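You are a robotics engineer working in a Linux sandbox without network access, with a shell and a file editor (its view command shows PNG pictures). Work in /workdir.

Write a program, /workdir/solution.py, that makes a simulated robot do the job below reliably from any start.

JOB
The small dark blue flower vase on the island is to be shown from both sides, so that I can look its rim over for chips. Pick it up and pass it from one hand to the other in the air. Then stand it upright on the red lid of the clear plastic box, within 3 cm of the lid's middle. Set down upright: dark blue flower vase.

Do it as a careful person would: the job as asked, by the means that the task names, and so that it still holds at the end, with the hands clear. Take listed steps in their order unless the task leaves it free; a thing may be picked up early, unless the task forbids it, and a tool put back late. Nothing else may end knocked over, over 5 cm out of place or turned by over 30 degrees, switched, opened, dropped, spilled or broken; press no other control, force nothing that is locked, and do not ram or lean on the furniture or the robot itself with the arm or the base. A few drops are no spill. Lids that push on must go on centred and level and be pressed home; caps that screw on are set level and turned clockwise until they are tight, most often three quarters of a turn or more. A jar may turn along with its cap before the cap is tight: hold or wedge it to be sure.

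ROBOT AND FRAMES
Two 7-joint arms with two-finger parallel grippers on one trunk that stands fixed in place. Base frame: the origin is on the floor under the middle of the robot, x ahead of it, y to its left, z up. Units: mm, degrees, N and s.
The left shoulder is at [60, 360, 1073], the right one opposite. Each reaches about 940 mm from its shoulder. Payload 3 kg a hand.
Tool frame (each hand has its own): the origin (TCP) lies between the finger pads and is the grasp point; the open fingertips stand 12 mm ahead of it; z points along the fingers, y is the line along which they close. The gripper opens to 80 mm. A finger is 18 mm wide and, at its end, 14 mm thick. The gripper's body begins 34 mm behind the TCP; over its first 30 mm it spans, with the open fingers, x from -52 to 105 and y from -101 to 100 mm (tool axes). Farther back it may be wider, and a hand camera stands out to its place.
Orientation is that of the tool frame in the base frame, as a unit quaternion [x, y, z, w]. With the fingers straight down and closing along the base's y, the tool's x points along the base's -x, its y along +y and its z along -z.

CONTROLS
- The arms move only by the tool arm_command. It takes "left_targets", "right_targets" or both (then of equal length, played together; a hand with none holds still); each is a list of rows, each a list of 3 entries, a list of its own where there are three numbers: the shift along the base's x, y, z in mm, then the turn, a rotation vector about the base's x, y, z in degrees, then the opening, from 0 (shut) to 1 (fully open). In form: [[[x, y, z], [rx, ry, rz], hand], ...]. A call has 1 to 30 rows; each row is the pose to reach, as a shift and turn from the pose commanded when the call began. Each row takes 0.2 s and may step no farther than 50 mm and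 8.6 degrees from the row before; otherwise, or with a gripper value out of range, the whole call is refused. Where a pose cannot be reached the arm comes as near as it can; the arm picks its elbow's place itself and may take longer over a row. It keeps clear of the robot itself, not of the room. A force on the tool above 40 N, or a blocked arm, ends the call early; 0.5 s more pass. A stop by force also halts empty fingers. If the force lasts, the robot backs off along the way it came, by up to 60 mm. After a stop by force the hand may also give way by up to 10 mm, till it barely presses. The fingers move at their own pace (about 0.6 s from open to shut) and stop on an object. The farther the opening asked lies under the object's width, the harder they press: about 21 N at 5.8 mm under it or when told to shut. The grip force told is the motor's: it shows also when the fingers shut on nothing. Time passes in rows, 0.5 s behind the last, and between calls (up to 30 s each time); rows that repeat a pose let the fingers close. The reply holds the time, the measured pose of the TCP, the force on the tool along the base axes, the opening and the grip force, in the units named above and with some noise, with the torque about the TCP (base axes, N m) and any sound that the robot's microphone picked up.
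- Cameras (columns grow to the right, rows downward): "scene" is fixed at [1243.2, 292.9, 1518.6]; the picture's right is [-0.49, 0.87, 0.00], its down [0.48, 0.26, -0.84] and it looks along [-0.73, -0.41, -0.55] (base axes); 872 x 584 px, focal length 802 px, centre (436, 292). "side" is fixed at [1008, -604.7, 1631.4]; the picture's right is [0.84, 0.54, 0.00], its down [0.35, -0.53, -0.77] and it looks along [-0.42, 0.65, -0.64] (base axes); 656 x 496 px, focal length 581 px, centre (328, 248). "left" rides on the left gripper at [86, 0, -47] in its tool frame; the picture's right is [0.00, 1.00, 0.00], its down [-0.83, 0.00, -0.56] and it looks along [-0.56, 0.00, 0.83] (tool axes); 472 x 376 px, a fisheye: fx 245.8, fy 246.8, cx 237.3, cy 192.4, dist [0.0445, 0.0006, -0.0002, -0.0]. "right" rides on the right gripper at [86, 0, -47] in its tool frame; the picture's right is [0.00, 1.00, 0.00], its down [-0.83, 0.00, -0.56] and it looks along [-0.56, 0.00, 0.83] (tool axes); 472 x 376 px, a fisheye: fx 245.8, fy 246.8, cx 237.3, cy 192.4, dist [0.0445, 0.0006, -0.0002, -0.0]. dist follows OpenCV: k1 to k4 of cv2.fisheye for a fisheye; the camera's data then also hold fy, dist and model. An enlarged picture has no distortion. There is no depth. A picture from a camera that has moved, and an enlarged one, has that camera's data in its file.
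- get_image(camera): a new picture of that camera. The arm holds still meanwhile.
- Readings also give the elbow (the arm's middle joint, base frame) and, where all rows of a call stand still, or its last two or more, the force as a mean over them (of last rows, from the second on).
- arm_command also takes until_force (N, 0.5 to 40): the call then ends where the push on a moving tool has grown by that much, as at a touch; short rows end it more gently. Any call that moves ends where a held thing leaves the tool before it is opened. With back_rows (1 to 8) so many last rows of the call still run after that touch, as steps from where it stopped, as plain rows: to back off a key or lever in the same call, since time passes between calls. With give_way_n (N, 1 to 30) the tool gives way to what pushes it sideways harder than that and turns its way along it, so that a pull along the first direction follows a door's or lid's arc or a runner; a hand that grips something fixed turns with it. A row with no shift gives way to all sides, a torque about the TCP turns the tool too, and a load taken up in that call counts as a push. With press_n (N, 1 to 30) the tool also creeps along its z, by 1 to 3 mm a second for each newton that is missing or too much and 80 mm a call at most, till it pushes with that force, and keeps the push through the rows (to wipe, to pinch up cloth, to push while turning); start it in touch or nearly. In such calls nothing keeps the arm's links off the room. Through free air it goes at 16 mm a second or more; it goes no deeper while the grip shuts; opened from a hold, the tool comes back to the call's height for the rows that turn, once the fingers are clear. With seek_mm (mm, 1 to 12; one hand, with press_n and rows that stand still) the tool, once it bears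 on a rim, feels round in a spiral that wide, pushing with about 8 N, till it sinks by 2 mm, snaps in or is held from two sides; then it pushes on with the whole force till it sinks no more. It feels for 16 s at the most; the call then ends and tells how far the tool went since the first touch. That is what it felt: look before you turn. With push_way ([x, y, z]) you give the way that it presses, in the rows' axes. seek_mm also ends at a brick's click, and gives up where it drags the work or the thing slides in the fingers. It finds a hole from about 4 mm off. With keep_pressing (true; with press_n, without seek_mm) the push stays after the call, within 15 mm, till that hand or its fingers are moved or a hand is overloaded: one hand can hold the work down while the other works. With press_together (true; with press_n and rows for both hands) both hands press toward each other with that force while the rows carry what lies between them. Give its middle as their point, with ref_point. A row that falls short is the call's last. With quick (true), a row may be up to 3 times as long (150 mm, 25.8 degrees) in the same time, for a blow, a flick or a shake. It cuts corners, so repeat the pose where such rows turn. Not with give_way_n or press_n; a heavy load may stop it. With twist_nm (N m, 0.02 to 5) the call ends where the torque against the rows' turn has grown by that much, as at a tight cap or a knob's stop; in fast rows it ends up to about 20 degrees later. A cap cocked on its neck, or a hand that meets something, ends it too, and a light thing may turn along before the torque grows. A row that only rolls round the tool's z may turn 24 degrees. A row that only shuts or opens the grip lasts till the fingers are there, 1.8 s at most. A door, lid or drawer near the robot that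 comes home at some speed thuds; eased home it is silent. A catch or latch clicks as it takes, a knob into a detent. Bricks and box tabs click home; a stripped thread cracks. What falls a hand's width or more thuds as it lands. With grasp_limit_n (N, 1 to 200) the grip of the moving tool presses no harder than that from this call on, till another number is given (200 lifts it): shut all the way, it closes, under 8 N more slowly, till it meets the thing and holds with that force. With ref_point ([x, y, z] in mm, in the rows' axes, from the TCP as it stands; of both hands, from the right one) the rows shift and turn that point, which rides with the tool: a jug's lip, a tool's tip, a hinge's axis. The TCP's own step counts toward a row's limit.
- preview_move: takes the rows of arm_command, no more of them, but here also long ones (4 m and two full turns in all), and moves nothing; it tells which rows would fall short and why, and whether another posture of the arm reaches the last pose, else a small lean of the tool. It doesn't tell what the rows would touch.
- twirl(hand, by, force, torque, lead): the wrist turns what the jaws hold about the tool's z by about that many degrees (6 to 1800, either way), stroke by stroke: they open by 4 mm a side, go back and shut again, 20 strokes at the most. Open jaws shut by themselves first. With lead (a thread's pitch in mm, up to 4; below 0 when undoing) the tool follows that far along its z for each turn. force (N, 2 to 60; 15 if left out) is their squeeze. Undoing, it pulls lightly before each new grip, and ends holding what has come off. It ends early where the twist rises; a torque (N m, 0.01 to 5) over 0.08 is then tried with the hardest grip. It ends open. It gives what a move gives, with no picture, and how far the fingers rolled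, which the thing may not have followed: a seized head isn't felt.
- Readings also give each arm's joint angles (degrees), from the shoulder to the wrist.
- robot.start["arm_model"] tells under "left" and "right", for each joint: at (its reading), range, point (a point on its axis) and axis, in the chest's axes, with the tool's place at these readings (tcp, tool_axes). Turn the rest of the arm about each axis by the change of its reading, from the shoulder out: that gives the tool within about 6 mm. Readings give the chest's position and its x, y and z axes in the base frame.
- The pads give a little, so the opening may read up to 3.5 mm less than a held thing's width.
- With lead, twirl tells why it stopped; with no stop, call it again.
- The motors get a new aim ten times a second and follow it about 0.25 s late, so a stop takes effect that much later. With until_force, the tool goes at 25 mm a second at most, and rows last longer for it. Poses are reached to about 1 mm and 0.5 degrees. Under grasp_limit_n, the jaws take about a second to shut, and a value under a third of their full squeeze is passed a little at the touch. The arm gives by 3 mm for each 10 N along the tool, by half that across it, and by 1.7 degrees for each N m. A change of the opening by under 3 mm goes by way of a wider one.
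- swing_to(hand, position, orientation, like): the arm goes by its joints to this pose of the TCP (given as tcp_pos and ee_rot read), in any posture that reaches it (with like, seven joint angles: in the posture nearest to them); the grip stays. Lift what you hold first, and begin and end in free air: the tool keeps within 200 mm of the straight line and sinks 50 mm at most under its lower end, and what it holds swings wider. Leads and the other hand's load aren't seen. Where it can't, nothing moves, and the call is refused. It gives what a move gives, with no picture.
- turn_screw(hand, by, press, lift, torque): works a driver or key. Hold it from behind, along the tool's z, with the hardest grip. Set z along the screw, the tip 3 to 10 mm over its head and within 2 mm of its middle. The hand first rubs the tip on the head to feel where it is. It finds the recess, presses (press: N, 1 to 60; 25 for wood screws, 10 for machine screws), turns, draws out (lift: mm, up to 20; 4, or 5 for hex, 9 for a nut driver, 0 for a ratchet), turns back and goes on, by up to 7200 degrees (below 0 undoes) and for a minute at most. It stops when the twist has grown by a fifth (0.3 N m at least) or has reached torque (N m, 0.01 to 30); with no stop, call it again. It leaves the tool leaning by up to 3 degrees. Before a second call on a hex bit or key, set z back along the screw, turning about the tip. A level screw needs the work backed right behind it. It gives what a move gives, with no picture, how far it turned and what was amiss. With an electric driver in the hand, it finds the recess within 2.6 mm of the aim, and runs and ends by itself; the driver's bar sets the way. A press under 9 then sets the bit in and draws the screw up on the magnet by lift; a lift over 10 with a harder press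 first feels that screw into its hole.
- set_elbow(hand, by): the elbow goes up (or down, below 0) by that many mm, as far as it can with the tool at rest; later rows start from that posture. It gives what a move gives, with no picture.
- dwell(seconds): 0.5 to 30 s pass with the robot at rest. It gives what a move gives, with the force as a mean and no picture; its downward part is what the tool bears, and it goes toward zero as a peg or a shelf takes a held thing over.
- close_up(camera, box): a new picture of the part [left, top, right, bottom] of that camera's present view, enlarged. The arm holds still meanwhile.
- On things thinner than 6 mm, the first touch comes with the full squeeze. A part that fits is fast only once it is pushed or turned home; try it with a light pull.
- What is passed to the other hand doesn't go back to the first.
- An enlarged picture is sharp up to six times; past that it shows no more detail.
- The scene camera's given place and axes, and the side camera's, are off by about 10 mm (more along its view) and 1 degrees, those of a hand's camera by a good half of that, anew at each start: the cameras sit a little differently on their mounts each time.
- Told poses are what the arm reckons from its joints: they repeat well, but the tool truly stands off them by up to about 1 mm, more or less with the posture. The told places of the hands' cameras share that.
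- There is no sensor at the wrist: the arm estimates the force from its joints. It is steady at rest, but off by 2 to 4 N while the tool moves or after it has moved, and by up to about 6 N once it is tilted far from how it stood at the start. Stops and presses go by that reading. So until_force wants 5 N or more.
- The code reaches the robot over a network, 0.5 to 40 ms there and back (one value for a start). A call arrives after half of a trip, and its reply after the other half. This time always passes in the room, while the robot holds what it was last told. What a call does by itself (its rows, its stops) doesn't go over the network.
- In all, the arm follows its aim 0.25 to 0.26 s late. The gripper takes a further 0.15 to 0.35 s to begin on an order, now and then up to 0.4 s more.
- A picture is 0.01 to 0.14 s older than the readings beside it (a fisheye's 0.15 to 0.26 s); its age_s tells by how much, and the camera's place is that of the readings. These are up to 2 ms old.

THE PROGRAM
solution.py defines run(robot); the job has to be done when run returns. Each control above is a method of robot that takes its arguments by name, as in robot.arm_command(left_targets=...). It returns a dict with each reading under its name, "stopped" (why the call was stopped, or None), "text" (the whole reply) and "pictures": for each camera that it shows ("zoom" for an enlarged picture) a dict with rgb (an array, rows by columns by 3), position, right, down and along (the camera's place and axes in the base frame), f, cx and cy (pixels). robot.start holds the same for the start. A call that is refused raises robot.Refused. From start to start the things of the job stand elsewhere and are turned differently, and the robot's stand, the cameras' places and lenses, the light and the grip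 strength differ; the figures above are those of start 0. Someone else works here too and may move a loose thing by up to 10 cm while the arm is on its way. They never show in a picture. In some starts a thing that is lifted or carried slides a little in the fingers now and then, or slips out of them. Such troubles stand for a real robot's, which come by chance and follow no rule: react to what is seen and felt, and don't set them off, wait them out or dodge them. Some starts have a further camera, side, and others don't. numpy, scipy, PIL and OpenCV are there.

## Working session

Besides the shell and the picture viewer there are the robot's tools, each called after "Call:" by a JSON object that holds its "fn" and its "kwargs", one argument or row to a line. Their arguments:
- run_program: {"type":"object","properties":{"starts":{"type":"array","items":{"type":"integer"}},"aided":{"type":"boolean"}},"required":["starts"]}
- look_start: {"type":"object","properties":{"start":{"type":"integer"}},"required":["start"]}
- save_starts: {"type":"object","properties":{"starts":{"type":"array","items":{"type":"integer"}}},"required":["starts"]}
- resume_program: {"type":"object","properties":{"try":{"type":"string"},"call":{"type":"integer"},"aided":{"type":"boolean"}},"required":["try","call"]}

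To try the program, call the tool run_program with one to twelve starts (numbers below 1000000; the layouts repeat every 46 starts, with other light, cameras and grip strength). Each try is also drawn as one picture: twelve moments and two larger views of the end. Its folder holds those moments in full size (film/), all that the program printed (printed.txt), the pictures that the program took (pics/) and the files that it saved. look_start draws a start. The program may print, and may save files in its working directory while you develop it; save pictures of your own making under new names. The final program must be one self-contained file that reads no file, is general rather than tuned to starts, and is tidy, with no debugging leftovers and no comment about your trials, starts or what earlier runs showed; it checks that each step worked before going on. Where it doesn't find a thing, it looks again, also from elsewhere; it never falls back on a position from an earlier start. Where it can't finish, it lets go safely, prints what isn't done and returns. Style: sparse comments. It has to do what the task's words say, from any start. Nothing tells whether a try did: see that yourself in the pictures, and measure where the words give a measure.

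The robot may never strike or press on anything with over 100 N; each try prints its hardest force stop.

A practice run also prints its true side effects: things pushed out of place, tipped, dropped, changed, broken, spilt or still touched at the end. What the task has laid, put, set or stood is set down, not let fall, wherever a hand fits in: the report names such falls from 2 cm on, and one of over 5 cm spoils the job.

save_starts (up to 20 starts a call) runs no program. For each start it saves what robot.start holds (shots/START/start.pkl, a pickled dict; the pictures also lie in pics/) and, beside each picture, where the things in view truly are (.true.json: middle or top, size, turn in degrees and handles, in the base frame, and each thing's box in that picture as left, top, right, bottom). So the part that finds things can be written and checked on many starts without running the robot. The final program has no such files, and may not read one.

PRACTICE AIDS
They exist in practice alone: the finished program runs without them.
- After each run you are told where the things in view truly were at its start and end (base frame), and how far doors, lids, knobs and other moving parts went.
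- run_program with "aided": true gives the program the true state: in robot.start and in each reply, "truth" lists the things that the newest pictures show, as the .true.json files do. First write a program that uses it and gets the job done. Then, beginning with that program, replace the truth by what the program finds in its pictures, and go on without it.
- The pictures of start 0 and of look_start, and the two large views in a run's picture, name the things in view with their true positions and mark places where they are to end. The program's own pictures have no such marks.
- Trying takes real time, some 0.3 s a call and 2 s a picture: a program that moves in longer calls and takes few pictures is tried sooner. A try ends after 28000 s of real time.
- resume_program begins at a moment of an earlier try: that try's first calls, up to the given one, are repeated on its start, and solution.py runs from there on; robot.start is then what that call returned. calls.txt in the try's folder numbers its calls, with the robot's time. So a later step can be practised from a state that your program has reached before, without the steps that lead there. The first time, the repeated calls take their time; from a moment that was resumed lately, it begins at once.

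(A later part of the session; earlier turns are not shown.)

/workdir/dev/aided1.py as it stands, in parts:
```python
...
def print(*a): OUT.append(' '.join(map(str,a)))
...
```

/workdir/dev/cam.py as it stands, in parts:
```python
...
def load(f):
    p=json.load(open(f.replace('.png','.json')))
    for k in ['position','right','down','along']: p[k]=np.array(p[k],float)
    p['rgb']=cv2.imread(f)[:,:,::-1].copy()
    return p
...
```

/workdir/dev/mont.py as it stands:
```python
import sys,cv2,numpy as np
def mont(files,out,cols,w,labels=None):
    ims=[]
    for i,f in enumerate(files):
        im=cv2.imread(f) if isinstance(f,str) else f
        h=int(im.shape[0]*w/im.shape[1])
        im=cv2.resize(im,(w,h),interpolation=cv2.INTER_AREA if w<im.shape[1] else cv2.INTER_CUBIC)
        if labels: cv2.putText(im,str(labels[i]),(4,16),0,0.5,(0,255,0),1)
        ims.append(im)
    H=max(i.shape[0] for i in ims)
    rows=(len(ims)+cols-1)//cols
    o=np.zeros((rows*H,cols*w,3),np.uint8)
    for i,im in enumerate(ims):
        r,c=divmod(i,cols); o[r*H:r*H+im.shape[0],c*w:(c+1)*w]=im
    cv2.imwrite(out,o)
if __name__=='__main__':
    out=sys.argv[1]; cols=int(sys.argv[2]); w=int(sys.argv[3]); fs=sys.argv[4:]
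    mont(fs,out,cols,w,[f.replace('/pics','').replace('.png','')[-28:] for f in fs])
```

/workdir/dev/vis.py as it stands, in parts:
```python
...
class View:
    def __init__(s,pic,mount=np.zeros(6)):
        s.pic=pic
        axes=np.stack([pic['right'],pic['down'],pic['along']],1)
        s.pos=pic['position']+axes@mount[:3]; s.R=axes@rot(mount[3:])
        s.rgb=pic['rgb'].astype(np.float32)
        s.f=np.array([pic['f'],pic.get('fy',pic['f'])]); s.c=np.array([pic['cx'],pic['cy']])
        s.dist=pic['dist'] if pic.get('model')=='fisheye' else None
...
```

View /workdir/dev/m1.png

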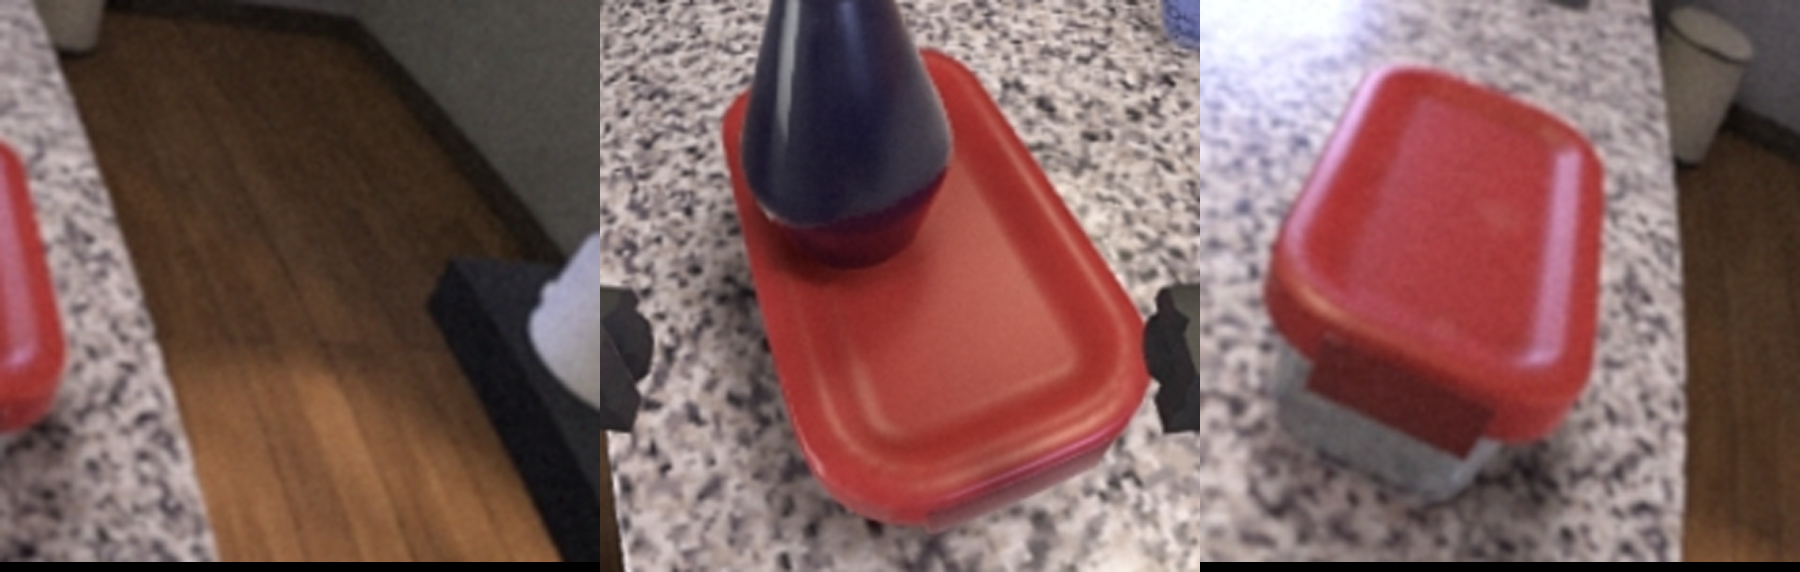

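```bash
cd /workdir; cat > dev/p1.py <<'E'
"""Pass the dark blue vase from the left hand to the right and stand it on the red lid."""
from collections import namedtuple
from itertools import product

import cv2
import numpy as np
from scipy.optimize import least_squares
from scipy.spatial.transform import Rotation

UP = np.array([0.0, 0.0, 1.0])
HANDS = ("left", "right")
SIDE = {"left": 1, "right": -1}
OTHER = {"left": "right", "right": "left"}

PROFILE = [(0, 22), (30, 30), (85, 12.5), (115, 15)]  # vase: height, radius
BELLY, CONE, NECK = 30, 67, 98                        # heights on the vase
LYING = 100                                           # tilt of a vase on its side
LID_HALF = np.array([85, 49])
LID_TOP, LID_SEAT = 68, 64.5                          # above the counter


# ---------------------------------------------------------------- geometry

def unit(v):
    return v / np.linalg.norm(v, axis=-1, keepdims=True)


def turn(vector):
    return Rotation.from_rotvec(vector).as_matrix()


def yaw(degrees):
    return turn(UP * np.radians(degrees))


def pitch(degrees):
    return turn([0, np.radians(degrees), 0])


def span(a, b):
    return np.linalg.norm((a - b)[..., :2], axis=-1)


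class Pose(namedtuple("Pose", "p R")):
    def __call__(self, points):
        return points @ self.R.T + self.p

    def __mul__(self, other):
        return Pose(self(other.p), self.R @ other.R)

    def local(self, points):
        return (points - self.p) @ self.R

    def inverse(self):
        return Pose(-self.p @ self.R, self.R.T)

    def moved(self, shift):
        return Pose(self.p + shift, self.R)

    @property
    def z(self):
        return self.R[:, 2]

    @property
    def tilt(self):
        return np.degrees(np.arccos(np.clip(self.R[2, 2], -1, 1)))


def hand_boxes(width):
    """The hand as boxes in its tool frame: fingertips, links, body, plug, wrist, camera."""
    w = width / 2
    fingers = [[(-9, s * a, z0), (9, s * b, z1)]
               for a, b, z0, z1 in ((w, w + 15, -8, 11), (w + 4, w + 27, -36, -8)) for s in (1, -1)]
    rest = [[(-28, -101, -100), (28, 101, -34)], [(-52, -17, -80), (-20, 17, -34)],
            [(-46, -46, -230), (46, 46, -100)], [(20, -20, -75), (105, 20, -34)]]
    return np.sort(np.array(fingers + rest, float), axis=1)


def ring(radius, z, count=40):
    a = np.arange(count) * 2 * np.pi / count
    return np.stack([radius * np.cos(a), radius * np.sin(a), np.full(count, z)], 1)


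def rounded(half, corner, z):
    arc = ring(corner, z, 32)
    return arc + np.sign(np.round(arc, 6) + 1e-9) * [*(half - corner), 0]


def corners(*ranges):
    return np.array(list(product(*ranges)), float)


def plan_grid(middle, half, cell):
    x, y = np.meshgrid(*[np.arange(-h, h, cell) for h in half], indexing="ij")
    return middle + np.stack([x, y, 0 * x], -1)


# ------------------------------------------------------------------ vision

# Convex parts about the origin, a loop that shows inside the outline, and
# a picture tone in which the thing is darker than what is behind it.
Shape = namedtuple("Shape", "parts loop tone")

RINGS = [ring(r, z - BELLY) for z, r in PROFILE]
VASE = Shape([np.vstack(RINGS[:3]), np.vstack(RINGS[2:])], RINGS[3], "red")
LID = Shape([np.vstack([rounded(LID_HALF, 22, -17), rounded(LID_HALF, 22, -5),
                        rounded(LID_HALF - 4, 18, 0)])]
            + [corners((s * 85, s * 87), (-25, 25), (-27, -8)) for s in (1, -1)], None, "pale")


def pads(width):
    a = np.linspace(0, np.pi, 9)
    side = np.vstack([np.stack([9 * np.cos(a), 2.8 + 9 * np.sin(a)], 1), [[-9, -6.4], [9, -6.4]]])
    return Shape([np.vstack([np.insert(side, 1, s * (width / 2 + t), 1) for t in (0.3, 10.2)])
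                  for s in (1, -1)], None, "bright")


class View:
    """A hand camera's picture, with where both hands were when it was taken."""

    def __init__(self, picture, hand, tools, widths):
        self.picture, self.tool, self.width = picture, tools[hand], widths[hand]
        self.covers = [(tools[h], hand_boxes(widths[h])[:-1 if h == hand else None]) for h in HANDS]
        self.rgb = picture["rgb"].astype(np.float32)
        red, green, blue = cv2.split(self.rgb)
        self.tones = {"red": red, "bright": self.rgb.max(-1),
                      "pale": 150 * np.minimum((green + 4) / (red + 4), 1)}
        self.mounted(np.zeros(6))

    def mounted(self, error):
        axes = np.stack([self.picture[k] for k in ("right", "down", "along")], 1)
        self.eye = self.picture["position"] + axes @ error[:3]
        self.R = axes @ turn(error[3:])
        return self

    def project(self, points):
        c = self.picture
        d = (points - self.eye) @ self.R
        r = np.hypot(d[..., 0], d[..., 1]) + 1e-9
        a = np.arctan2(r, d[..., 2])
        a = a * np.polyval([*c["dist"][::-1], 1], a * a) * (a < 1.15) + 10 * (a >= 1.15)
        return d[..., :2] * (a / r)[..., None] * [c["f"], c["fy"]] + [c["cx"], c["cy"]]

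    def sample(self, image, points):
        uv = self.project(points).astype(np.float32)
        return cv2.remap(image, uv, None, cv2.INTER_LINEAR, borderValue=(np.nan,) * 3)

    def hidden(self, points):
        out = np.zeros(points.shape[:-1], bool)
        for tool, boxes in self.covers:
            eye = tool.local(self.eye)
            ray = tool.local(points) - eye + 1e-9
            for low, high in boxes:
                a, b = (low - 1.5 - eye) / ray, (high + 1.5 - eye) / ray
                near, far = np.minimum(a, b).max(-1), np.maximum(a, b).min(-1)
                out |= (near < far) & (near < 1) & (far > 0)
        return out


def outline(eye, shape, pose, step):
    """Points on the shape's outline as seen from eye, and their outward normals."""
    look = unit(pose.p - eye)
    across = unit(np.cross(look, np.eye(3)[np.argmin(abs(look))]))
    basis = np.stack([across, np.cross(look, across), look], 1)

    def flat(points):
        d = (points - eye) @ basis
        return d[:, :2] * np.linalg.norm(pose.p - eye) / np.maximum(d[:, 2:], 1)

    parts = [pose(p) for p in shape.parts]
    if shape.loop is not None and unit(eye - pose(shape.loop[0])) @ pose.z > 0.3:
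        parts.append(pose(shape.loop))
    hulls = [p[cv2.convexHull(flat(p).astype(np.float32), returnPoints=False).ravel()] for p in parts]
    points, normals = [], []
    for i, hull in enumerate(hulls):
        edge = np.roll(hull, -1, 0) - hull
        length = np.r_[0, np.cumsum(np.linalg.norm(flat(hull + edge) - flat(hull), axis=1))]
        t = np.arange(step / 2, length[-1], step)
        k = np.searchsorted(length, t) - 1
        x = hull[k] + edge[k] * ((t - length[k]) / np.diff(length)[k])[:, None]
        keep = np.ones(len(x), bool)
        for j, other in enumerate(hulls):
            if j != i and i < len(shape.parts):
                e, d = unit(flat(np.roll(other, -1, 0)) - flat(other)), flat(x)[:, None] - flat(other)
                keep &= (e[:, 0] * d[..., 1] - e[:, 1] * d[..., 0]).min(1) < -0.2
        points.append(x[keep])
        normals.append(unit(np.cross(edge[k], x - eye))[keep])
    return np.vstack(points), np.vstack(normals)


def peak(a, b, c):
    return np.clip((a - c) / np.minimum(2 * (a + c - 2 * b), -1e-6), -1, 1)


def match(view, shape, pose, reach, step=2.5, covered=True):
    """Outline points in sight with the offset and strength of the edge next to each."""
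    points, normals = outline(view.eye, shape, pose, step)
    pixel = np.linalg.norm(pose.p - view.eye) / view.picture["f"]
    gap = max(reach / 12, pixel / 2)
    k, n = max(2, round(max(2 * pixel, reach / 2, 1.5) / gap)), int(np.ceil(reach / gap))
    s = np.arange(-n - k, n + k + 1) * gap
    across = view.sample(view.tones[shape.tone], points[:, None] + s[:, None] * normals[:, None])
    seen = np.isfinite(across).all(1)
    if covered:
        seen &= ~view.hidden(points)
    weights = np.exp(-0.5 * (np.arange(1, k + 1) / (0.6 * k)) ** 2)
    weights /= weights.sum()
    windows = np.lib.stride_tricks.sliding_window_view(across, 2 * k + 1, 1)[seen]
    outer, inner = windows[..., k + 1:] @ weights, windows[..., :k] @ weights[::-1]
    rise = (outer - inner) / (outer + inner + 10).mean(1, keepdims=True)
    s = s[k:-k]
    j = np.clip((rise * np.exp(-0.5 * (s / reach) ** 2)).argmax(1), 1, 2 * n - 1)
    i = np.arange(len(j))
    offset = s[j] + gap * peak(rise[i, j - 1], rise[i, j], rise[i, j + 1])
    trust = np.clip(rise[i, j] / 0.3, 0, 1) / np.hypot(1, 3 * offset / max(reach, 2 * pixel))
    return points[seen], normals[seen], offset, trust / max(pixel, 0.7), seen.mean()


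def contrast(views, shape, pose):
    """How well the pose explains the pictures: -1 to 1, and low where little of it is in sight."""
    total, count = 0.0, 0.2
    for view in views:
        points, normals = outline(view.eye, shape, pose, 3)
        pixel = np.linalg.norm(pose.p - view.eye) / view.picture["f"]
        s = np.array([-2.5, -1.75, -1, 1, 1.75, 2.5]) * max(pixel, 1.2)
        tone = view.sample(view.tones[shape.tone], points[:, None] + s[:, None] * normals[:, None])
        rise = np.log((tone[:, 3:].mean(1) + 8) / (tone[:, :3].mean(1) + 8))
        seen = np.isfinite(rise) & ~view.hidden(points)
        total += np.clip(rise[seen] / 0.5, -1, 1).sum() / len(points)
        count += seen.mean()
    return total / count


def fit(views, shape, pose, freedom, reaches):
    """Move the pose onto the edges; freedom is the doubt in x, y, z (mm) and about them (degrees)."""
    stiffness = 5 / np.r_[freedom[:3], np.radians(freedom[3:])]
    x, now = np.zeros(6), pose
    for reach in reaches:
        rows, wanted = [np.diag(stiffness)], [-stiffness * x]
        for view in views:
            points, normals, offset, trust, _ = match(view, shape, now, reach)
            rows.append(np.hstack([normals, np.cross(points - now.p, normals)]) * trust[:, None])
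            wanted.append(offset * trust)
        x += np.linalg.lstsq(np.vstack(rows), np.concatenate(wanted), rcond=None)[0]
        now = Pose(pose.p + x[:3], turn(x[3:]) @ pose.R)
    return now


def best_fit(views, shape, guesses, freedom):
    """The guess that fits the pictures best, refined, and its contrast."""
    rough = [fit(views, shape, g, freedom, (12, 8)) for g in guesses]
    rough.sort(key=lambda g: -contrast(views, shape, g))
    fine = [fit(views, shape, g, freedom, (8, 6, 4, 3, 2)) for g in rough[:4]]
    return max(((g, contrast(views, shape, g)) for g in fine), key=lambda x: x[1], default=(None, 0))


def dark_spots(views, tone, middle, radius, count):
    """Places at the height of middle that are darker than their surroundings in all views."""
    cell = 4
    grid = plan_grid(middle, (420, 620), cell)
    total, weight = 0.0, 0.3
    for view in views:
        level = np.log(view.sample(view.tones[tone], grid) + 8)
        seen = (np.isfinite(level) & ~view.hidden(grid)).astype(np.float32)
        level = np.nan_to_num(level) * seen

        def around(size):
            sums = [cv2.GaussianBlur(x, (0, 0), size / cell) for x in (level, seen)]
            return sums[0] / (sums[1] + 1e-4), sums[1]

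        (inner, share), (outer, _) = around(radius / 2), around(radius * 1.2)
        total, weight = total + np.minimum(outer - inner, 0.7) * share, weight + share
    score = (total / weight).astype(np.float32)
    tops = (score == cv2.dilate(score, np.ones((9, 9)))) & (score > 0.05)
    return grid[tops][np.argsort(-score[tops])[:count]]


def find_vase(views, counter, middle):
    spots = dark_spots(views, "red", np.r_[middle[:2], counter + BELLY], 28, 8)
    turns = [np.eye(3)] + [yaw(a) @ pitch(LYING) for a in range(0, 360, 30)]
    found = [best_fit(views, VASE, [Pose(spot, R) for R in turns], (30, 30, 1, 0.3, 0.3, 40))
             for spot in spots]
    return found


def find_lid(views, counter, middle):
    spots = dark_spots(views, "pale", np.r_[middle[:2], counter + LID_TOP - 8], 55, 4)
    found = [best_fit(views, LID, [Pose(spot + 8 * UP, yaw(a)) for a in range(0, 180, 30)],
                      (30, 30, 1.5, 0.1, 0.1, 40)) for spot in spots]
    return found


def grain(view, grid):
    level = np.log(np.nan_to_num(view.sample(view.rgb, grid).mean(-1)) + 10)
    return cv2.GaussianBlur(level, (0, 0), 0.8) - cv2.GaussianBlur(level, (0, 0), 5)


def parallax(views, height):
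    """Camera turn and counter height from the counter's grain in two views a step apart in y."""
    grid = plan_grid(np.r_[(views[0].eye + views[1].eye)[:2] / 2 + [250, 0], height], (350, 400), 2.0)
    a, b = [grain(view, grid) for view in views]
    pairs = []
    for i, j in product(range(20, a.shape[0] - 20, 12), range(36, a.shape[1] - 36, 12)):
        m = cv2.matchTemplate(b[i - 16:i + 17, j - 32:j + 33], a[i - 12:i + 13, j - 12:j + 13],
                              cv2.TM_CCOEFF_NORMED)
        k, n = np.unravel_index(m.argmax(), m.shape)
        if m[k, n] > 0.7 and 0 < k < 8 and 0 < n < 40:
            shift = np.array([k - 4 + peak(*m[k - 1:k + 2, n]), n - 20 + peak(*m[k, n - 1:n + 2]), 0])
            pairs.append([grid[i, j], grid[i, j] + 2 * shift])
    if len(pairs) < 40:
        return None
    pairs = np.array(pairs)
    shifts = pairs[:, 1, 1] - pairs[:, 0, 1]
    usual = shifts[np.argmax((abs(shifts[:, None] - shifts) < 2).sum(1))]
    pairs = pairs[abs(shifts - usual) < 4]

    def miss(x):
        hits = []
        for k, view in enumerate(views):
            rays = (pairs[:, k] - view.eye) @ view.R @ (view.R @ turn(x[:3])).T
            hits.append(view.eye + rays * (x[3] - view.eye[2]) / rays[:, 2:])
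        return np.r_[(hits[0] - hits[1])[:, :2].ravel() / 0.3, x[:3] / 0.01]

    x = least_squares(miss, [0, 0, 0, height], loss="cauchy", x_scale=[0.01, 0.01, 0.01, 5]).x
    return x[:3], x[3], pairs[:, 0]


def mount_error(views, camera_turn):
    """Where the camera really sits, from where it sees its own finger pads."""
    error = np.r_[0, 0, 0, camera_turn]
    side = np.arange(-12, 12.1, 1.5)
    shifts = corners(side, side, np.arange(-24, 24.1, 2))
    score = 0
    for view in views:
        points, normals = outline(view.mounted(error).eye, pads(view.width), view.tool, 3)
        level = cv2.GaussianBlur(np.log(view.tones["bright"] + 10), (0, 0), 1.5)
        points = points - (shifts @ view.R.T)[:, None]
        rise = view.sample(level, points + 1.2 * normals) - view.sample(level, points - 1.2 * normals)
        score = score + np.clip(np.nan_to_num(rise), -0.3, 0.6).mean(1)
    error[:3] = shifts[score.argmax()]
    for reach in (2, 1.5, 1, 1):
        rows, wanted = [], []
        for view in views:
            _, normals, offset, trust, _ = match(view.mounted(error), pads(view.width), view.tool,
                                                 reach, step=1.5, covered=False)
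            rows.append(-(normals @ view.R) * trust[:, None])
            wanted.append(offset * trust)
        error[:3] += np.linalg.lstsq(np.vstack(rows), np.concatenate(wanted), rcond=None)[0]
    return error
E
cat > dev/off.py <<'E'
import sys,pickle,glob,time; sys.path.insert(0,'dev')
from p1 import *
from mont import mont
def mkview(pic,c,st):
    tools={h:Pose(np.array(st[h+'_tcp_pos'],float),Rotation.from_quat(st[h+'_ee_rot']).as_matrix()) for h in HANDS}
    return View(pic,c,tools,{h:st[h+'_grip_width'] for h in HANDS})
def truth(st,n):
    t=[t for t in st.get('truth',[]) if n in t['name']]
    return t[0] if t else None
def draw(view,items,K=3,half=(70,70),gamma=.75):
    im=cv2.resize(view.picture['rgb'][:,:,::-1],None,fx=K,fy=K,interpolation=cv2.INTER_CUBIC)
    im=(255*(im/255.)**gamma).astype(np.uint8); c=None
    for shape,pose in items:
        X,N=outline(view.eye,shape,pose,2.5); u=(view.project(X)+.5)*K-.5; hid=view.hidden(X)
        for q,h in zip(u,hid): cv2.circle(im,(int(round(q[0])),int(round(q[1]))),1,(255,255,0) if h else (0,255,0),-1)
        if c is None: c=u.mean(0)
    if half is None: return im
    return cv2.getRectSubPix(im,(2*half[0]*K,2*half[1]*K),tuple(map(float,np.clip(c,0,[472*K,376*K]))))
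E
cat > dev/t1.py <<'E'
from off import *
M1=pickle.load(open('dev/M1.pkl','rb')); M={}
out=[]
for f in sorted(glob.glob('runs/009_*/log.pkl')):
    log=pickle.load(open(f,'rb')); V=[]; Z=[]
    for h in HANDS:
        vs=[mkview(p,c,st) for t,c,p,st in log if c==h and t in('start','shift')]
        tn,z,pts=parallax(vs,900.); m=mount_error(vs,tn); M[f,h]=m
        for v in vs: v.mounted(m)
        Z.append(z+vs[0].eye[2]-vs[0].picture['position'][2]); V+=vs
        print('  mount diff',(m-M1[f,h])[:3].round(1))
    z0=np.mean(Z); st=log[0][3]
    t0=time.time(); fv=find_vase(V,z0,np.array([800,0])); t1=time.time(); fl=find_lid(V,z0,np.array([800,0]))
    print(f,'z0 %.1f'%z0,'%.1f %.1f s'%(t1-t0,time.time()-t1),truth(st,'vase')['centre'],truth(st,'lid')['centre'])
    print('   vase',[(g.p.round().astype(int).tolist(),round(g.tilt),round(float(s),2)) for g,s in fv])
    print('   lid',[(g.p.round().astype(int).tolist(),round(float(s),2)) for g,s in fl])
    bv=max(fv,key=lambda x:x[1])[0]; bl=max(fl,key=lambda x:x[1])[0]
    out+=[draw(V[0],[(VASE,bv)],half=(50,40)),draw(V[2],[(VASE,bv)],half=(50,40)),draw(V[2],[(LID,bl)],half=(50,40))]
pickle.dump(M,open('dev/M2.pkl','wb'))
mont(out,'dev/m1.png',6,300)
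E
PYTHONPATH=dev python3 dev/t1.py
```

```text
Traceback (most recent call last):
  File "/workdir/dev/t1.py", line 1, in <module>
    from off import *
  File "/workdir/dev/off.py", line 2, in <module>
    from p1 import *
  File "/workdir/dev/p1.py", line 5, in <module>
    import cv2
ModuleNotFoundError: No module named 'cv2'
```

```bash
cd /workdir; echo $PYTHONPATH; python3 dev/t1.py
```

```text
  mount diff [ 0.  0. -0.]
  mount diff [ 0. -0. -0.]
runs/009_start11/log.pkl z0 915.6 6.0 2.9 s [762.0, 50.0, 972.0] [722.0, -200.0, 973.0]
   vase [([761, 51, 945], 0, 0.88), ([1157, -90, 946], 100, 0.31), ([1173, 21, 946], 100, 0.29), ([976, -635, 946], 100, 0.43), ([1171, -352, 946], 100, 0.25), ([1183, -442, 946], 100, 0.3), ([1185, -408, 946], 100, 0.27), ([604, -350, 946], 100, 0.27)]
   lid [([723, -204, 983], 0.72), ([723, -195, 984], 0.75), ([917, 618, 984], 0.21), ([1159, 13, 984], 0.18)]
  mount diff [ 0.   0.1 -0. ]
  mount diff [-0. -0.  0.]
runs/009_start12/log.pkl z0 915.0 6.6 2.4 s [860.0, 164.0, 972.0] [820.0, -86.0, 973.0]
   vase [([847, 157, 945], 100, 0.46), ([1213, 380, 945], 100, 0.29), ([994, 124, 945], 100, 0.31), ([1207, -327, 945], 100, 0.27), ([630, 218, 945], 100, 0.26), ([628, 51, 945], 100, 0.22), ([1217, -418, 945], 100, 0.21), ([633, -457, 945], 100, 0.26)]
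   lid [([816, -92, 983], 0.76), ([1029, 539, 983], 0.21), ([1219, -48, 983], 0.15), ([1214, -391, 983], 0.22)]
  mount diff [-0.  0. -0.]
  mount diff [ 0.  0. -0.]
runs/009_start17/log.pkl z0 916.1 7.3 3.8 s [717.0, 50.0, 972.0] [677.0, -200.0, 973.0]
   vase [([714, 49, 946], 0, 0.87), ([1226, 499, 946], 100, 0.62), ([1141, -322, 946], 100, 0.26), ([1131, -66, 946], 100, 0.26), ([1139, -224, 946], 100, 0.21), ([1138, -283, 946], 100, 0.23), ([1133, -139, 946], 100, 0.25), ([1129, -401, 946], 100, 0.29)]
   lid [([675, -197, 985], 0.78), ([970, 486, 984], 0.21), ([889, 547, 984], 0.34), ([1118, -419, 984], 0.14)]
  mount diff [-0.  0. -0.]
  mount diff [-0.  0. -0.]
runs/009_start18/log.pkl z0 914.5 4.8 4.2 s [810.0, 34.0, 972.0] [770.0, -216.0, 973.0]
   vase [([882, -625, 945], 100, 0.37), ([719, -623, 945], 100, 0.41), ([788, -615, 944], 100, 0.22), ([1226, -631, 945], 100, 0.46), ([997, -621, 944], 100, 0.49), ([1078, -623, 945], 100, 0.34), ([799, 23, 944], 100, 0.42), ([1157, -428, 944], 100, 0.28)]
   lid [([767, -216, 982], 0.83), ([766, -219, 983], 0.83), ([928, 616, 982], 0.35), ([1182, 47, 983], 0.14)]
  mount diff [-0.  0.  0.]
  mount diff [0.  0.1 0. ]
runs/009_start2/log.pkl z0 913.8 5.7 3.2 s [860.0, -10.0, 972.0] [820.0, -260.0, 973.0]
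   vase [([928, -585, 944], 100, 0.45), ([866, -573, 944], 100, 0.33), ([772, -572, 944], 100, 0.45), ([978, -52, 944], 100, 0.22), ([846, -8, 944], 0, 0.65), ([1043, -571, 944], 100, 0.44), ([1222, -620, 944], 100, 0.33), ([1044, -142, 944], 0, 0.62)]
   lid [([814, -259, 982], 0.81), ([814, -265, 982], 0.79), ([978, 630, 982], 0.33), ([1213, 90, 982], 0.18)]
  mount diff [ 0.  0. -0.]
  mount diff [ 0. -0. -0.]
runs/009_start24/log.pkl z0 916.5 6.8 3.6 s [810.0, 4.0, 972.0] [770.0, -246.0, 973.0]
   vase [([805, 3, 946], 0, 0.87), ([1023, -121, 946], 100, 0.36), ([918, -28, 947], 100, 0.18), ([1167, -267, 947], 100, 0.2), ([1166, -329, 947], 100, 0.24), ([998, -126, 947], 0, 0.63), ([1239, 475, 947], 100, 0.48), ([1166, -155, 947], 100, 0.25)]
   lid [([764, -243, 985], 0.77), ([992, 475, 985], 0.2), ([936, 532, 985], 0.27), ([1161, -435, 985], 0.2)]
  mount diff [0.1 0.2 0. ]
  mount diff [-0.  0. -0.]
runs/009_start26/log.pkl z0 913.6 7.8 3.6 s [810.0, 69.0, 972.0] [770.0, -181.0, 973.0]
   vase [([808, 69, 943], 0, 0.89), ([728, -625, 944], 100, 0.4), ([1168, 73, 944], 100, 0.29), ([841, -629, 944], 100, 0.38), ([1166, -7, 944], 100, 0.23), ([594, 411, 944], 100, 0.29), ([599, 47, 944], 100, 0.24), ([610, -413, 944], 100, 0.23)]
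   lid [([771, -186, 981], 0.7), ([1165, 60, 982], 0.16), ([1180, -407, 982], 0.23), ([1003, 573, 982], 0.05)]
  mount diff [ 0.   0.1 -0.1]
  mount diff [ 0. -0. -0.]
runs/009_start28/log.pkl z0 915.4 5.3 2.6 s [750.0, 150.0, 972.0] [710.0, -100.0, 973.0]
   vase [([747, 149, 946], 0, 0.87), ([724, -571, 945], 100, 0.29), ([996, -565, 945], 100, 0.54), ([725, -608, 945], 100, 0.15), ([1182, -126, 945], 100, 0.2), ([1179, -329, 945], 100, 0.3), ([938, 19, 945], 0, 0.52), ([596, 457, 945], 100, 0.27)]
   lid [([708, -89, 984], 0.54), ([708, -105, 984], 0.74), ([1173, -348, 983], 0.3), ([937, 620, 983], 0.18)]
  mount diff [ 0.  0. -0.]
  mount diff [-0.  0. -0.]
runs/009_start29/log.pkl z0 914.1 5.2 2.4 s [810.0, 55.0, 972.0] [770.0, -195.0, 973.0]
   vase [([741, -630, 944], 100, 0.38), ([840, -634, 944], 100, 0.49), ([412, -598, 944], 100, 0.07), ([798, 48, 944], 100, 0.33), ([990, -586, 944], 100, 0.45), ([808, 56, 944], 0, 0.83), ([914, 21, 944], 100, 0.18), ([782, 63, 944], 100, 0.23)]
   lid [([770, -193, 982], 0.8), ([932, 615, 982], 0.4), ([1168, 55, 982], 0.14), ([1170, -397, 982], 0.23)]
  mount diff [0. 0. 0.]
  mount diff [ 0.  0. -0.]
runs/009_start4/log.pkl z0 914.9 5.3 2.8 s [813.0, 100.0, 972.0] [773.0, -150.0, 973.0]
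   vase [([767, -626, 945], 100, 0.42), ([798, 93, 945], 100, 0.41), ([1007, -576, 945], 100, 0.31), ([1210, 404, 945], 100, 0.22), ([809, 99, 945], 0, 0.85), ([997, -33, 945], 0, 0.63), ([631, -282, 945], 100, 0.24), ([925, -623, 945], 100, 0.3)]
   lid [([769, -147, 983], 0.85), ([769, -151, 983], 0.86), ([1216, -418, 983], 0.22), ([1061, 534, 983], 0.23)]
  mount diff [ 0.  0. -0.]
  mount diff [0.  0.2 0.1]
runs/009_start6/log.pkl z0 916.3 4.9 2.3 s [810.0, 184.0, 972.0] [770.0, -66.0, 973.0]
   vase [([808, 183, 946], 0, 0.89), ([728, -567, 946], 100, 0.36), ([1169, 469, 946], 100, 0.34), ([595, -361, 946], 100, 0.27), ([976, -536, 946], 100, 0.5), ([1175, -285, 946], 100, 0.27), ([590, -227, 946], 100, 0.26), ([996, 53, 946], 0, 0.59)]
   lid [([770, -68, 984], 0.8), ([1007, 619, 984], 0.26), ([1171, 82, 984], 0.14), ([1181, -343, 984], 0.24)]
  mount diff [0. 0. 0.]
  mount diff [0.  0.1 0. ]
runs/009_start8/log.pkl z0 914.6 4.5 3.0 s [860.0, 175.0, 972.0] [820.0, -75.0, 973.0]
   vase [([953, 156, 945], 100, 0.29), ([859, 173, 944], 0, 0.9), ([1201, 372, 945], 100, 0.43), ([1217, -331, 945], 100, 0.24), ([1205, -286, 945], 100, 0.25), ([1011, -624, 945], 100, 0.6), ([1222, -395, 945], 100, 0.27), ([642, -330, 945], 100, 0.19)]
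   lid [([818, -80, 983], 0.75), ([961, 613, 983], 0.13), ([1216, -38, 983], 0.19), ([1053, 531, 982], 0.12)]
```

```bash
cd /workdir; python3 - <<'E'
s=open('dev/p1.py').read()
a=s.index('class View:'); b=s.index('def outline(')
s=s[:a]+'''class View:
    """A hand camera's picture, with where both hands were when it was taken."""

    def __init__(self, picture, hand, tools, widths):
        self.picture, self.tool, self.width = picture, tools[hand], widths[hand]
        self.covers = [(tools[h], hand_boxes(widths[h])[:-1 if h == hand else None]) for h in HANDS]
        self.rgb = picture["rgb"].astype(np.float32)
        red, green, _ = cv2.split(self.rgb)
        self.tones = {"bright": np.log(self.rgb.max(-1) + 8),
                      "pale": np.minimum(np.log((green + 4) / (red + 4)), 0)}
        self.scale = np.array([picture["f"], picture["fy"]])
        self.centre = np.array([picture["cx"], picture["cy"]])
        self.mounted(np.zeros(6), masked=False)

    def mounted(self, error, masked=True):
        axes = np.stack([self.picture[k] for k in ("right", "down", "along")], 1)
        self.eye = self.picture["position"] + axes @ error[:3]
        self.R = axes @ turn(error[3:])
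        self.depth = self.hand_depth() if masked else None
        return self

    def bend(self, angle):
        return angle * np.polyval([*self.picture["dist"][::-1], 1], angle * angle)

    def hand_depth(self):
        """Distance to the hands for every second pixel; 0 outside the lens's circle."""
        rows, columns = self.rgb.shape[:2]
        m = (np.stack(np.meshgrid(np.arange(0, columns, 2), np.arange(0, rows, 2)), -1)
             - self.centre + 1e-3) / self.scale
        table = np.linspace(0, 1.5, 100)
        angle = np.interp(np.linalg.norm(m, axis=-1), self.bend(table), table)
        rays = np.dstack([unit(m) * np.sin(angle)[..., None], np.cos(angle)]) @ self.R.T
        depth = np.where(angle < 1.05, 1e4, 0)
        for tool, boxes in self.covers:
            eye = tool.local(self.eye)[:, None, None]
            slope = 1 / (np.moveaxis(rays @ tool.R, -1, 0) + 1e-9)
            for low, high in boxes[..., None, None]:
                a, b = (low - 1 - eye) * slope, (high + 1 - eye) * slope
                near, far = np.minimum(a, b).max(0), np.maximum(a, b).min(0)
                depth = np.where((0 < near) & (near < far), np.minimum(depth, near), depth)
        return depth.astype(np.float32)

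    def project(self, points):
        d = (points - self.eye) @ self.R
        r = np.hypot(d[..., 0], d[..., 1]) + 1e-9
        angle = np.minimum(np.arctan2(r, d[..., 2]), 1.5)
        return d[..., :2] * (self.bend(angle) / r)[..., None] * self.scale + self.centre

    def sample(self, image, points):
        """The image at a 2-d array of points; nan where they are out of sight."""
        uv = self.project(points).astype(np.float32)
        values = cv2.remap(image, uv, None, cv2.INTER_LINEAR, borderValue=(np.nan,) * 3)
        if self.depth is not None:
            depth = cv2.remap(self.depth, uv / 2, None, cv2.INTER_NEAREST)
            values[depth < np.linalg.norm(points - self.eye, axis=-1)] = np.nan
        return values

    def pixel(self, point):
        return np.linalg.norm(point - self.eye) / self.scale[0]


'''+s[b:]
s=s.replace('RINGS[3], "red")','RINGS[3], "bright")')
a=s.index('def match('); b=s.index('def grain(')
s=s[:a]+'''def match(view, shape, pose, reach, step=2.5):
    """Outline points in sight, their normals, the offset of the edge next to each and its weight."""
    points, normals = outline(view.eye, shape, pose, step)
    pixel = view.pixel(pose.p)
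    gap = max(reach / 12, pixel / 2)
    k, n = max(2, round(max(2 * pixel, reach / 2, 1.5) / gap)), max(2, int(np.ceil(reach / gap)))
    s = np.arange(-n - k, n + k + 1) * gap
    across = np.exp(view.sample(view.tones[shape.tone], points[:, None] + s[:, None] * normals[:, None]))
    seen = np.isfinite(across).all(1)
    weights = np.exp(-0.5 * (np.arange(1, k + 1) / (0.6 * k)) ** 2)
    windows = np.lib.stride_tricks.sliding_window_view(across, 2 * k + 1, 1)[seen]
    outer, inner = windows[..., k + 1:] @ weights, windows[..., :k] @ weights[::-1]
    rise = (outer - inner) / (outer + inner).mean(1, keepdims=True)
    s = s[k:-k]
    j = np.clip((rise * np.exp(-0.5 * (s / reach) ** 2)).argmax(1), 1, 2 * n - 1)
    i = np.arange(len(j))
    offset = s[j] + gap * peak(rise[i, j - 1], rise[i, j], rise[i, j + 1])
    trust = np.clip(rise[i, j] / 0.3, 0, 1) / np.hypot(1, 3 * offset / max(reach, 2 * pixel))
    return points[seen], normals[seen], offset, trust / max(pixel, 0.7)


def contrast(views, shape, pose, shifts=np.zeros((1, 3)), band=1.5):
    """For each shift of the pose, how well its outline shows: -1 to 1, near 0 where it is out of sight."""
    total, count = 0.0, 0.2
    for view in views:
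        points, normals = outline(view.eye, shape, pose, 2 * band)
        width = max(band, 1.3 * view.pixel(pose.p))
        inner, outer = [sum(view.sample(view.tones[shape.tone], points + s * normals + shifts[:, None])
                            for s in (side * width, side * width * 2)) / 2 for side in (-1, 1)]
        rise = np.clip((outer - inner) / 0.6, -1, 1)
        total, count = total + np.nan_to_num(rise).mean(1), count + np.isfinite(rise).mean(1)
    return total / count


def fit(views, shape, pose, doubt, reaches=(4, 4, 3, 3, 2, 2)):
    """Move the pose onto the edges; doubt is in x, y, z (mm) and about them (degrees)."""
    stiffness = 5 / np.r_[doubt[:3], np.radians(doubt[3:])]
    x, now = np.zeros(6), pose
    for reach in reaches:
        rows, wanted = [np.diag(stiffness)], [-stiffness * x]
        for view in views:
            points, normals, offset, trust = match(view, shape, now, reach)
            rows.append(np.hstack([normals, np.cross(points - now.p, normals)]) * trust[:, None])
            wanted.append(offset * trust)
        x += np.linalg.lstsq(np.vstack(rows), np.concatenate(wanted), rcond=None)[0]
        now = Pose(pose.p + x[:3], turn(x[3:]) @ pose.R)
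    return now


def search(views, shape, guesses, within, doubt):
    """The pose near one of the guesses that fits the pictures best, and its contrast."""
    shifts = corners(*[np.arange(-w, w + 1, 5) for w in within])
    rough = []
    for guess in guesses:
        score = contrast(views, shape, guess, shifts, band=3.5)
        rough.append((guess.moved(shifts[score.argmax()]), score.max()))
    rough.sort(key=lambda r: -r[1])
    fine = [fit(views, shape, pose, doubt) for pose, _ in rough[:4]]
    return max(((pose, contrast(views, shape, pose)[0]) for pose in fine),
               key=lambda r: r[1], default=(None, 0))


def dark_spots(views, tone, middle, radius, count):
    """Places at the height of middle that are darker than their surroundings."""
    cell = 4
    grid = plan_grid(middle, (400, 560), cell)
    total, weight = 0.0, 0.3
    for view in views:
        level = view.sample(view.tones[tone], grid)
        layers = np.nan_to_num(level), np.isfinite(level).astype(np.float32)
        (inner, share), (outer, ring_share) = [[cv2.GaussianBlur(x, (0, 0), size / cell) for x in layers]
                                               for size in (radius / 2, radius * 1.2)]
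        total = total + np.minimum(outer / (ring_share + 1e-4) * share - inner, 0.7 * share)
        weight = weight + share
    score = (total / weight).astype(np.float32)
    tops = (score == cv2.dilate(score, np.ones((9, 9)))) & (score > 0.05)
    return grid[tops][np.argsort(-score[tops])[:count]]


def find_vase(views, counter, middle):
    spots = dark_spots(views, "bright", np.r_[middle[:2], counter + BELLY], 28, 8)
    turns = [np.eye(3)] + [yaw(a) @ pitch(LYING) for a in range(0, 360, 20)]
    found = [search(views, VASE, [Pose(spot, R) for R in turns], (30, 30, 0), (30, 30, 1, 0.3, 0.3, 40))
             for spot in spots]
    return found


def find_lid(views, counter, middle):
    spots = dark_spots(views, "pale", np.r_[middle[:2], counter + LID_TOP - 8], 55, 4)
    found = [search(views, LID, [Pose(spot + 8 * UP, yaw(a)) for a in range(0, 180, 15)],
                    (40, 40, 0), (30, 30, 1.5, 0.1, 0.1, 40)) for spot in spots]
    return found


'''+s[b:]
s=s.replace('''outline(view.mounted(error).eye, pads''','''outline(view.mounted(error, masked=False).eye, pads''')
s=s.replace('''cv2.GaussianBlur(np.log(view.tones["bright"] + 10), (0, 0), 1.5)''','''cv2.GaussianBlur(view.tones["bright"], (0, 0), 1.5)''')
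s=s.replace('''            _, normals, offset, trust, _ = match(view.mounted(error), pads(view.width), view.tool,
                                                 reach, step=1.5, covered=False)''','''            view.mounted(error, masked=False)
            _, normals, offset, trust = match(view, pads(view.width), view.tool, reach, step=1.5)''')
open('dev/p1.py','w').write(s)
s=open('dev/off.py').read()
s=s.replace("hid=view.hidden(X)","hid=np.isnan(view.sample(view.tones['bright'],X[None])[0])")
open('dev/off.py','w').write(s)
E
python3 dev/t1.py | grep -v mount
```

```text
runs/009_start11/log.pkl z0 915.6 4.4 3.1 s [762.0, 50.0, 972.0] [722.0, -200.0, 973.0]
   vase [([761, 51, 946], 0, 0.87), ([589, -359, 946], 100, 0.28), ([1220, 12, 946], 100, 0.38), ([588, -480, 946], 100, 0.28), ([573, 355, 946], 100, 0.27), ([1131, 368, 946], 100, 0.31), ([592, 25, 946], 100, 0.28), ([1227, -245, 946], 100, 0.4)]
   lid [([723, -196, 984], 0.76), ([723, -196, 984], 0.77), ([924, 560, 984], 0.4), ([1161, -30, 984], 0.27)]
runs/009_start12/log.pkl z0 915.0 6.3 3.0 s [860.0, 164.0, 972.0] [820.0, -86.0, 973.0]
   vase [([856, 163, 945], 0, 0.83), ([627, 56, 945], 100, 0.22), ([856, 163, 945], 0, 0.83), ([627, 219, 945], 100, 0.27), ([634, -491, 945], 100, 0.29), ([970, 142, 945], 100, 0.28), ([633, -240, 945], 100, 0.26), ([1182, 376, 945], 100, 0.33)]
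   lid [([816, -85, 983], 0.82), ([1214, -377, 983], 0.22), ([1220, -87, 983], 0.19), ([1218, -201, 983], 0.18)]
runs/009_start17/log.pkl z0 916.1 4.8 3.7 s [717.0, 50.0, 972.0] [677.0, -200.0, 973.0]
   vase [([714, 49, 946], 0, 0.83), ([1223, 495, 946], 100, 0.61), ([1161, -320, 946], 100, 0.39), ([1167, -262, 946], 100, 0.37), ([1171, -280, 946], 100, 0.38), ([1099, -107, 946], 100, 0.37), ([1171, -424, 946], 100, 0.4), ([1174, -144, 946], 100, 0.38)]
   lid [([675, -203, 985], 0.83), ([888, 562, 984], 0.35), ([932, 509, 984], 0.31), ([1133, -385, 984], 0.24)]
runs/009_start18/log.pkl z0 914.5 5.5 3.4 s [810.0, 34.0, 972.0] [770.0, -216.0, 973.0]
   vase [([703, -549, 944], 100, 0.27), ([875, 17, 944], 100, 0.21), ([807, 32, 944], 0, 0.81), ([1194, -427, 944], 100, 0.31), ([580, -313, 944], 100, 0.27), ([575, -427, 944], 100, 0.26), ([1194, -424, 944], 100, 0.31), ([592, 383, 944], 100, 0.31)]
   lid [([767, -218, 983], 0.84), ([1182, 8, 982], 0.2), ([1151, -407, 982], 0.25), ([960, 514, 982], 0.15)]
runs/009_start2/log.pkl z0 913.8 4.1 2.9 s [860.0, -10.0, 972.0] [820.0, -260.0, 973.0]
   vase [([874, -577, 944], 100, 0.47), ([886, -596, 944], 100, 0.47), ([771, -576, 944], 100, 0.43), ([1019, -568, 944], 100, 0.5), ([945, -46, 944], 100, 0.33), ([855, -11, 944], 0, 0.81), ([630, 416, 944], 100, 0.31), ([629, -391, 944], 100, 0.29)]
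   lid [([814, -261, 982], 0.82), ([814, -263, 982], 0.8), ([1212, 47, 982], 0.26), ([1020, 590, 982], 0.28)]
runs/009_start24/log.pkl z0 916.5 4.2 3.3 s [810.0, 4.0, 972.0] [770.0, -246.0, 973.0]
   vase [([804, 3, 946], 0, 0.81), ([813, -545, 947], 100, 0.14), ([586, -255, 947], 100, 0.29), ([699, -594, 947], 100, 0.23), ([848, -563, 947], 100, 0.14), ([580, -442, 947], 100, 0.28), ([585, 247, 947], 100, 0.25), ([592, 328, 947], 100, 0.27)]
   lid [([764, -248, 985], 0.81), ([935, 547, 985], 0.28), ([977, 495, 985], 0.26), ([1164, -391, 985], 0.22)]
runs/009_start26/log.pkl z0 913.6 4.3 3.1 s [810.0, 69.0, 972.0] [770.0, -181.0, 973.0]
   vase [([808, 68, 944], 0, 0.88), ([1220, -165, 944], 100, 0.36), ([1220, -233, 944], 100, 0.36), ([572, 420, 944], 100, 0.3), ([573, 73, 944], 100, 0.25), ([610, -442, 944], 100, 0.31), ([607, -282, 944], 100, 0.29), ([1146, 63, 944], 100, 0.36)]
   lid [([770, -178, 982], 0.76), ([1166, 19, 982], 0.23), ([1180, -404, 982], 0.21), ([966, 597, 982], 0.22)]
runs/009_start28/log.pkl z0 915.4 5.6 3.4 s [750.0, 150.0, 972.0] [710.0, -100.0, 973.0]
   vase [([989, -578, 945], 100, 0.62), ([718, -584, 945], 100, 0.45), ([747, 149, 946], 0, 0.8), ([903, -577, 945], 100, 0.4), ([1094, -589, 945], 100, 0.5), ([1180, -576, 945], 100, 0.34), ([592, 456, 945], 100, 0.29), ([1224, -171, 945], 100, 0.38)]
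   lid [([708, -97, 984], 0.79), ([708, -99, 984], 0.81), ([1177, 71, 983], 0.22), ([1175, -307, 983], 0.27)]
runs/009_start29/log.pkl z0 914.1 4.3 3.0 s [810.0, 55.0, 972.0] [770.0, -195.0, 973.0]
   vase [([603, -438, 944], 100, 0.27), ([602, -343, 944], 100, 0.3), ([1128, 416, 944], 100, 0.22), ([891, 36, 944], 100, 0.26), ([807, 55, 944], 0, 0.74), ([1212, -323, 944], 100, 0.34), ([808, 56, 944], 0, 0.74), ([600, -588, 944], 100, 0.27)]
   lid [([770, -194, 982], 0.81), ([933, 601, 982], 0.34), ([1168, 13, 982], 0.19), ([1171, -398, 982], 0.21)]
runs/009_start4/log.pkl z0 914.9 4.8 3.2 s [813.0, 100.0, 972.0] [773.0, -150.0, 973.0]
   vase [([809, 99, 945], 0, 0.81), ([809, 99, 945], 0, 0.81), ([638, -312, 945], 100, 0.28), ([748, -548, 945], 100, 0.26), ([639, -464, 945], 100, 0.27), ([922, 60, 945], 100, 0.21), ([617, 221, 945], 100, 0.28), ([809, 99, 945], 0, 0.81)]
   lid [([769, -148, 983], 0.86), ([769, -148, 983], 0.86), ([1216, -405, 983], 0.26), ([1191, 14, 983], 0.18)]
runs/009_start6/log.pkl z0 916.3 4.4 3.3 s [810.0, 184.0, 972.0] [770.0, -66.0, 973.0]
   vase [([807, 182, 946], 0, 0.86), ([723, -572, 946], 100, 0.43), ([1216, -116, 946], 100, 0.38), ([1160, 465, 946], 100, 0.34), ([596, -351, 946], 100, 0.27), ([594, -267, 946], 100, 0.27), ([903, -589, 946], 100, 0.37), ([981, -550, 946], 100, 0.55)]
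   lid [([769, -66, 984], 0.81), ([977, 592, 984], 0.29), ([1177, 60, 984], 0.17), ([1181, -344, 984], 0.22)]
runs/009_start8/log.pkl z0 914.5 4.7 3.1 s [860.0, 175.0, 972.0] [820.0, -75.0, 973.0]
   vase [([926, 159, 945], 100, 0.31), ([859, 173, 944], 0, 0.87), ([859, 173, 944], 0, 0.86), ([618, -302, 945], 100, 0.27), ([636, 187, 945], 100, 0.28), ([618, -430, 945], 100, 0.29), ([634, 12, 945], 100, 0.23), ([765, -573, 945], 100, 0.3)]
   lid [([819, -76, 983], 0.8), ([1209, -86, 983], 0.22), ([1207, -394, 983], 0.22), ([1026, 557, 983], 0.32)]
```

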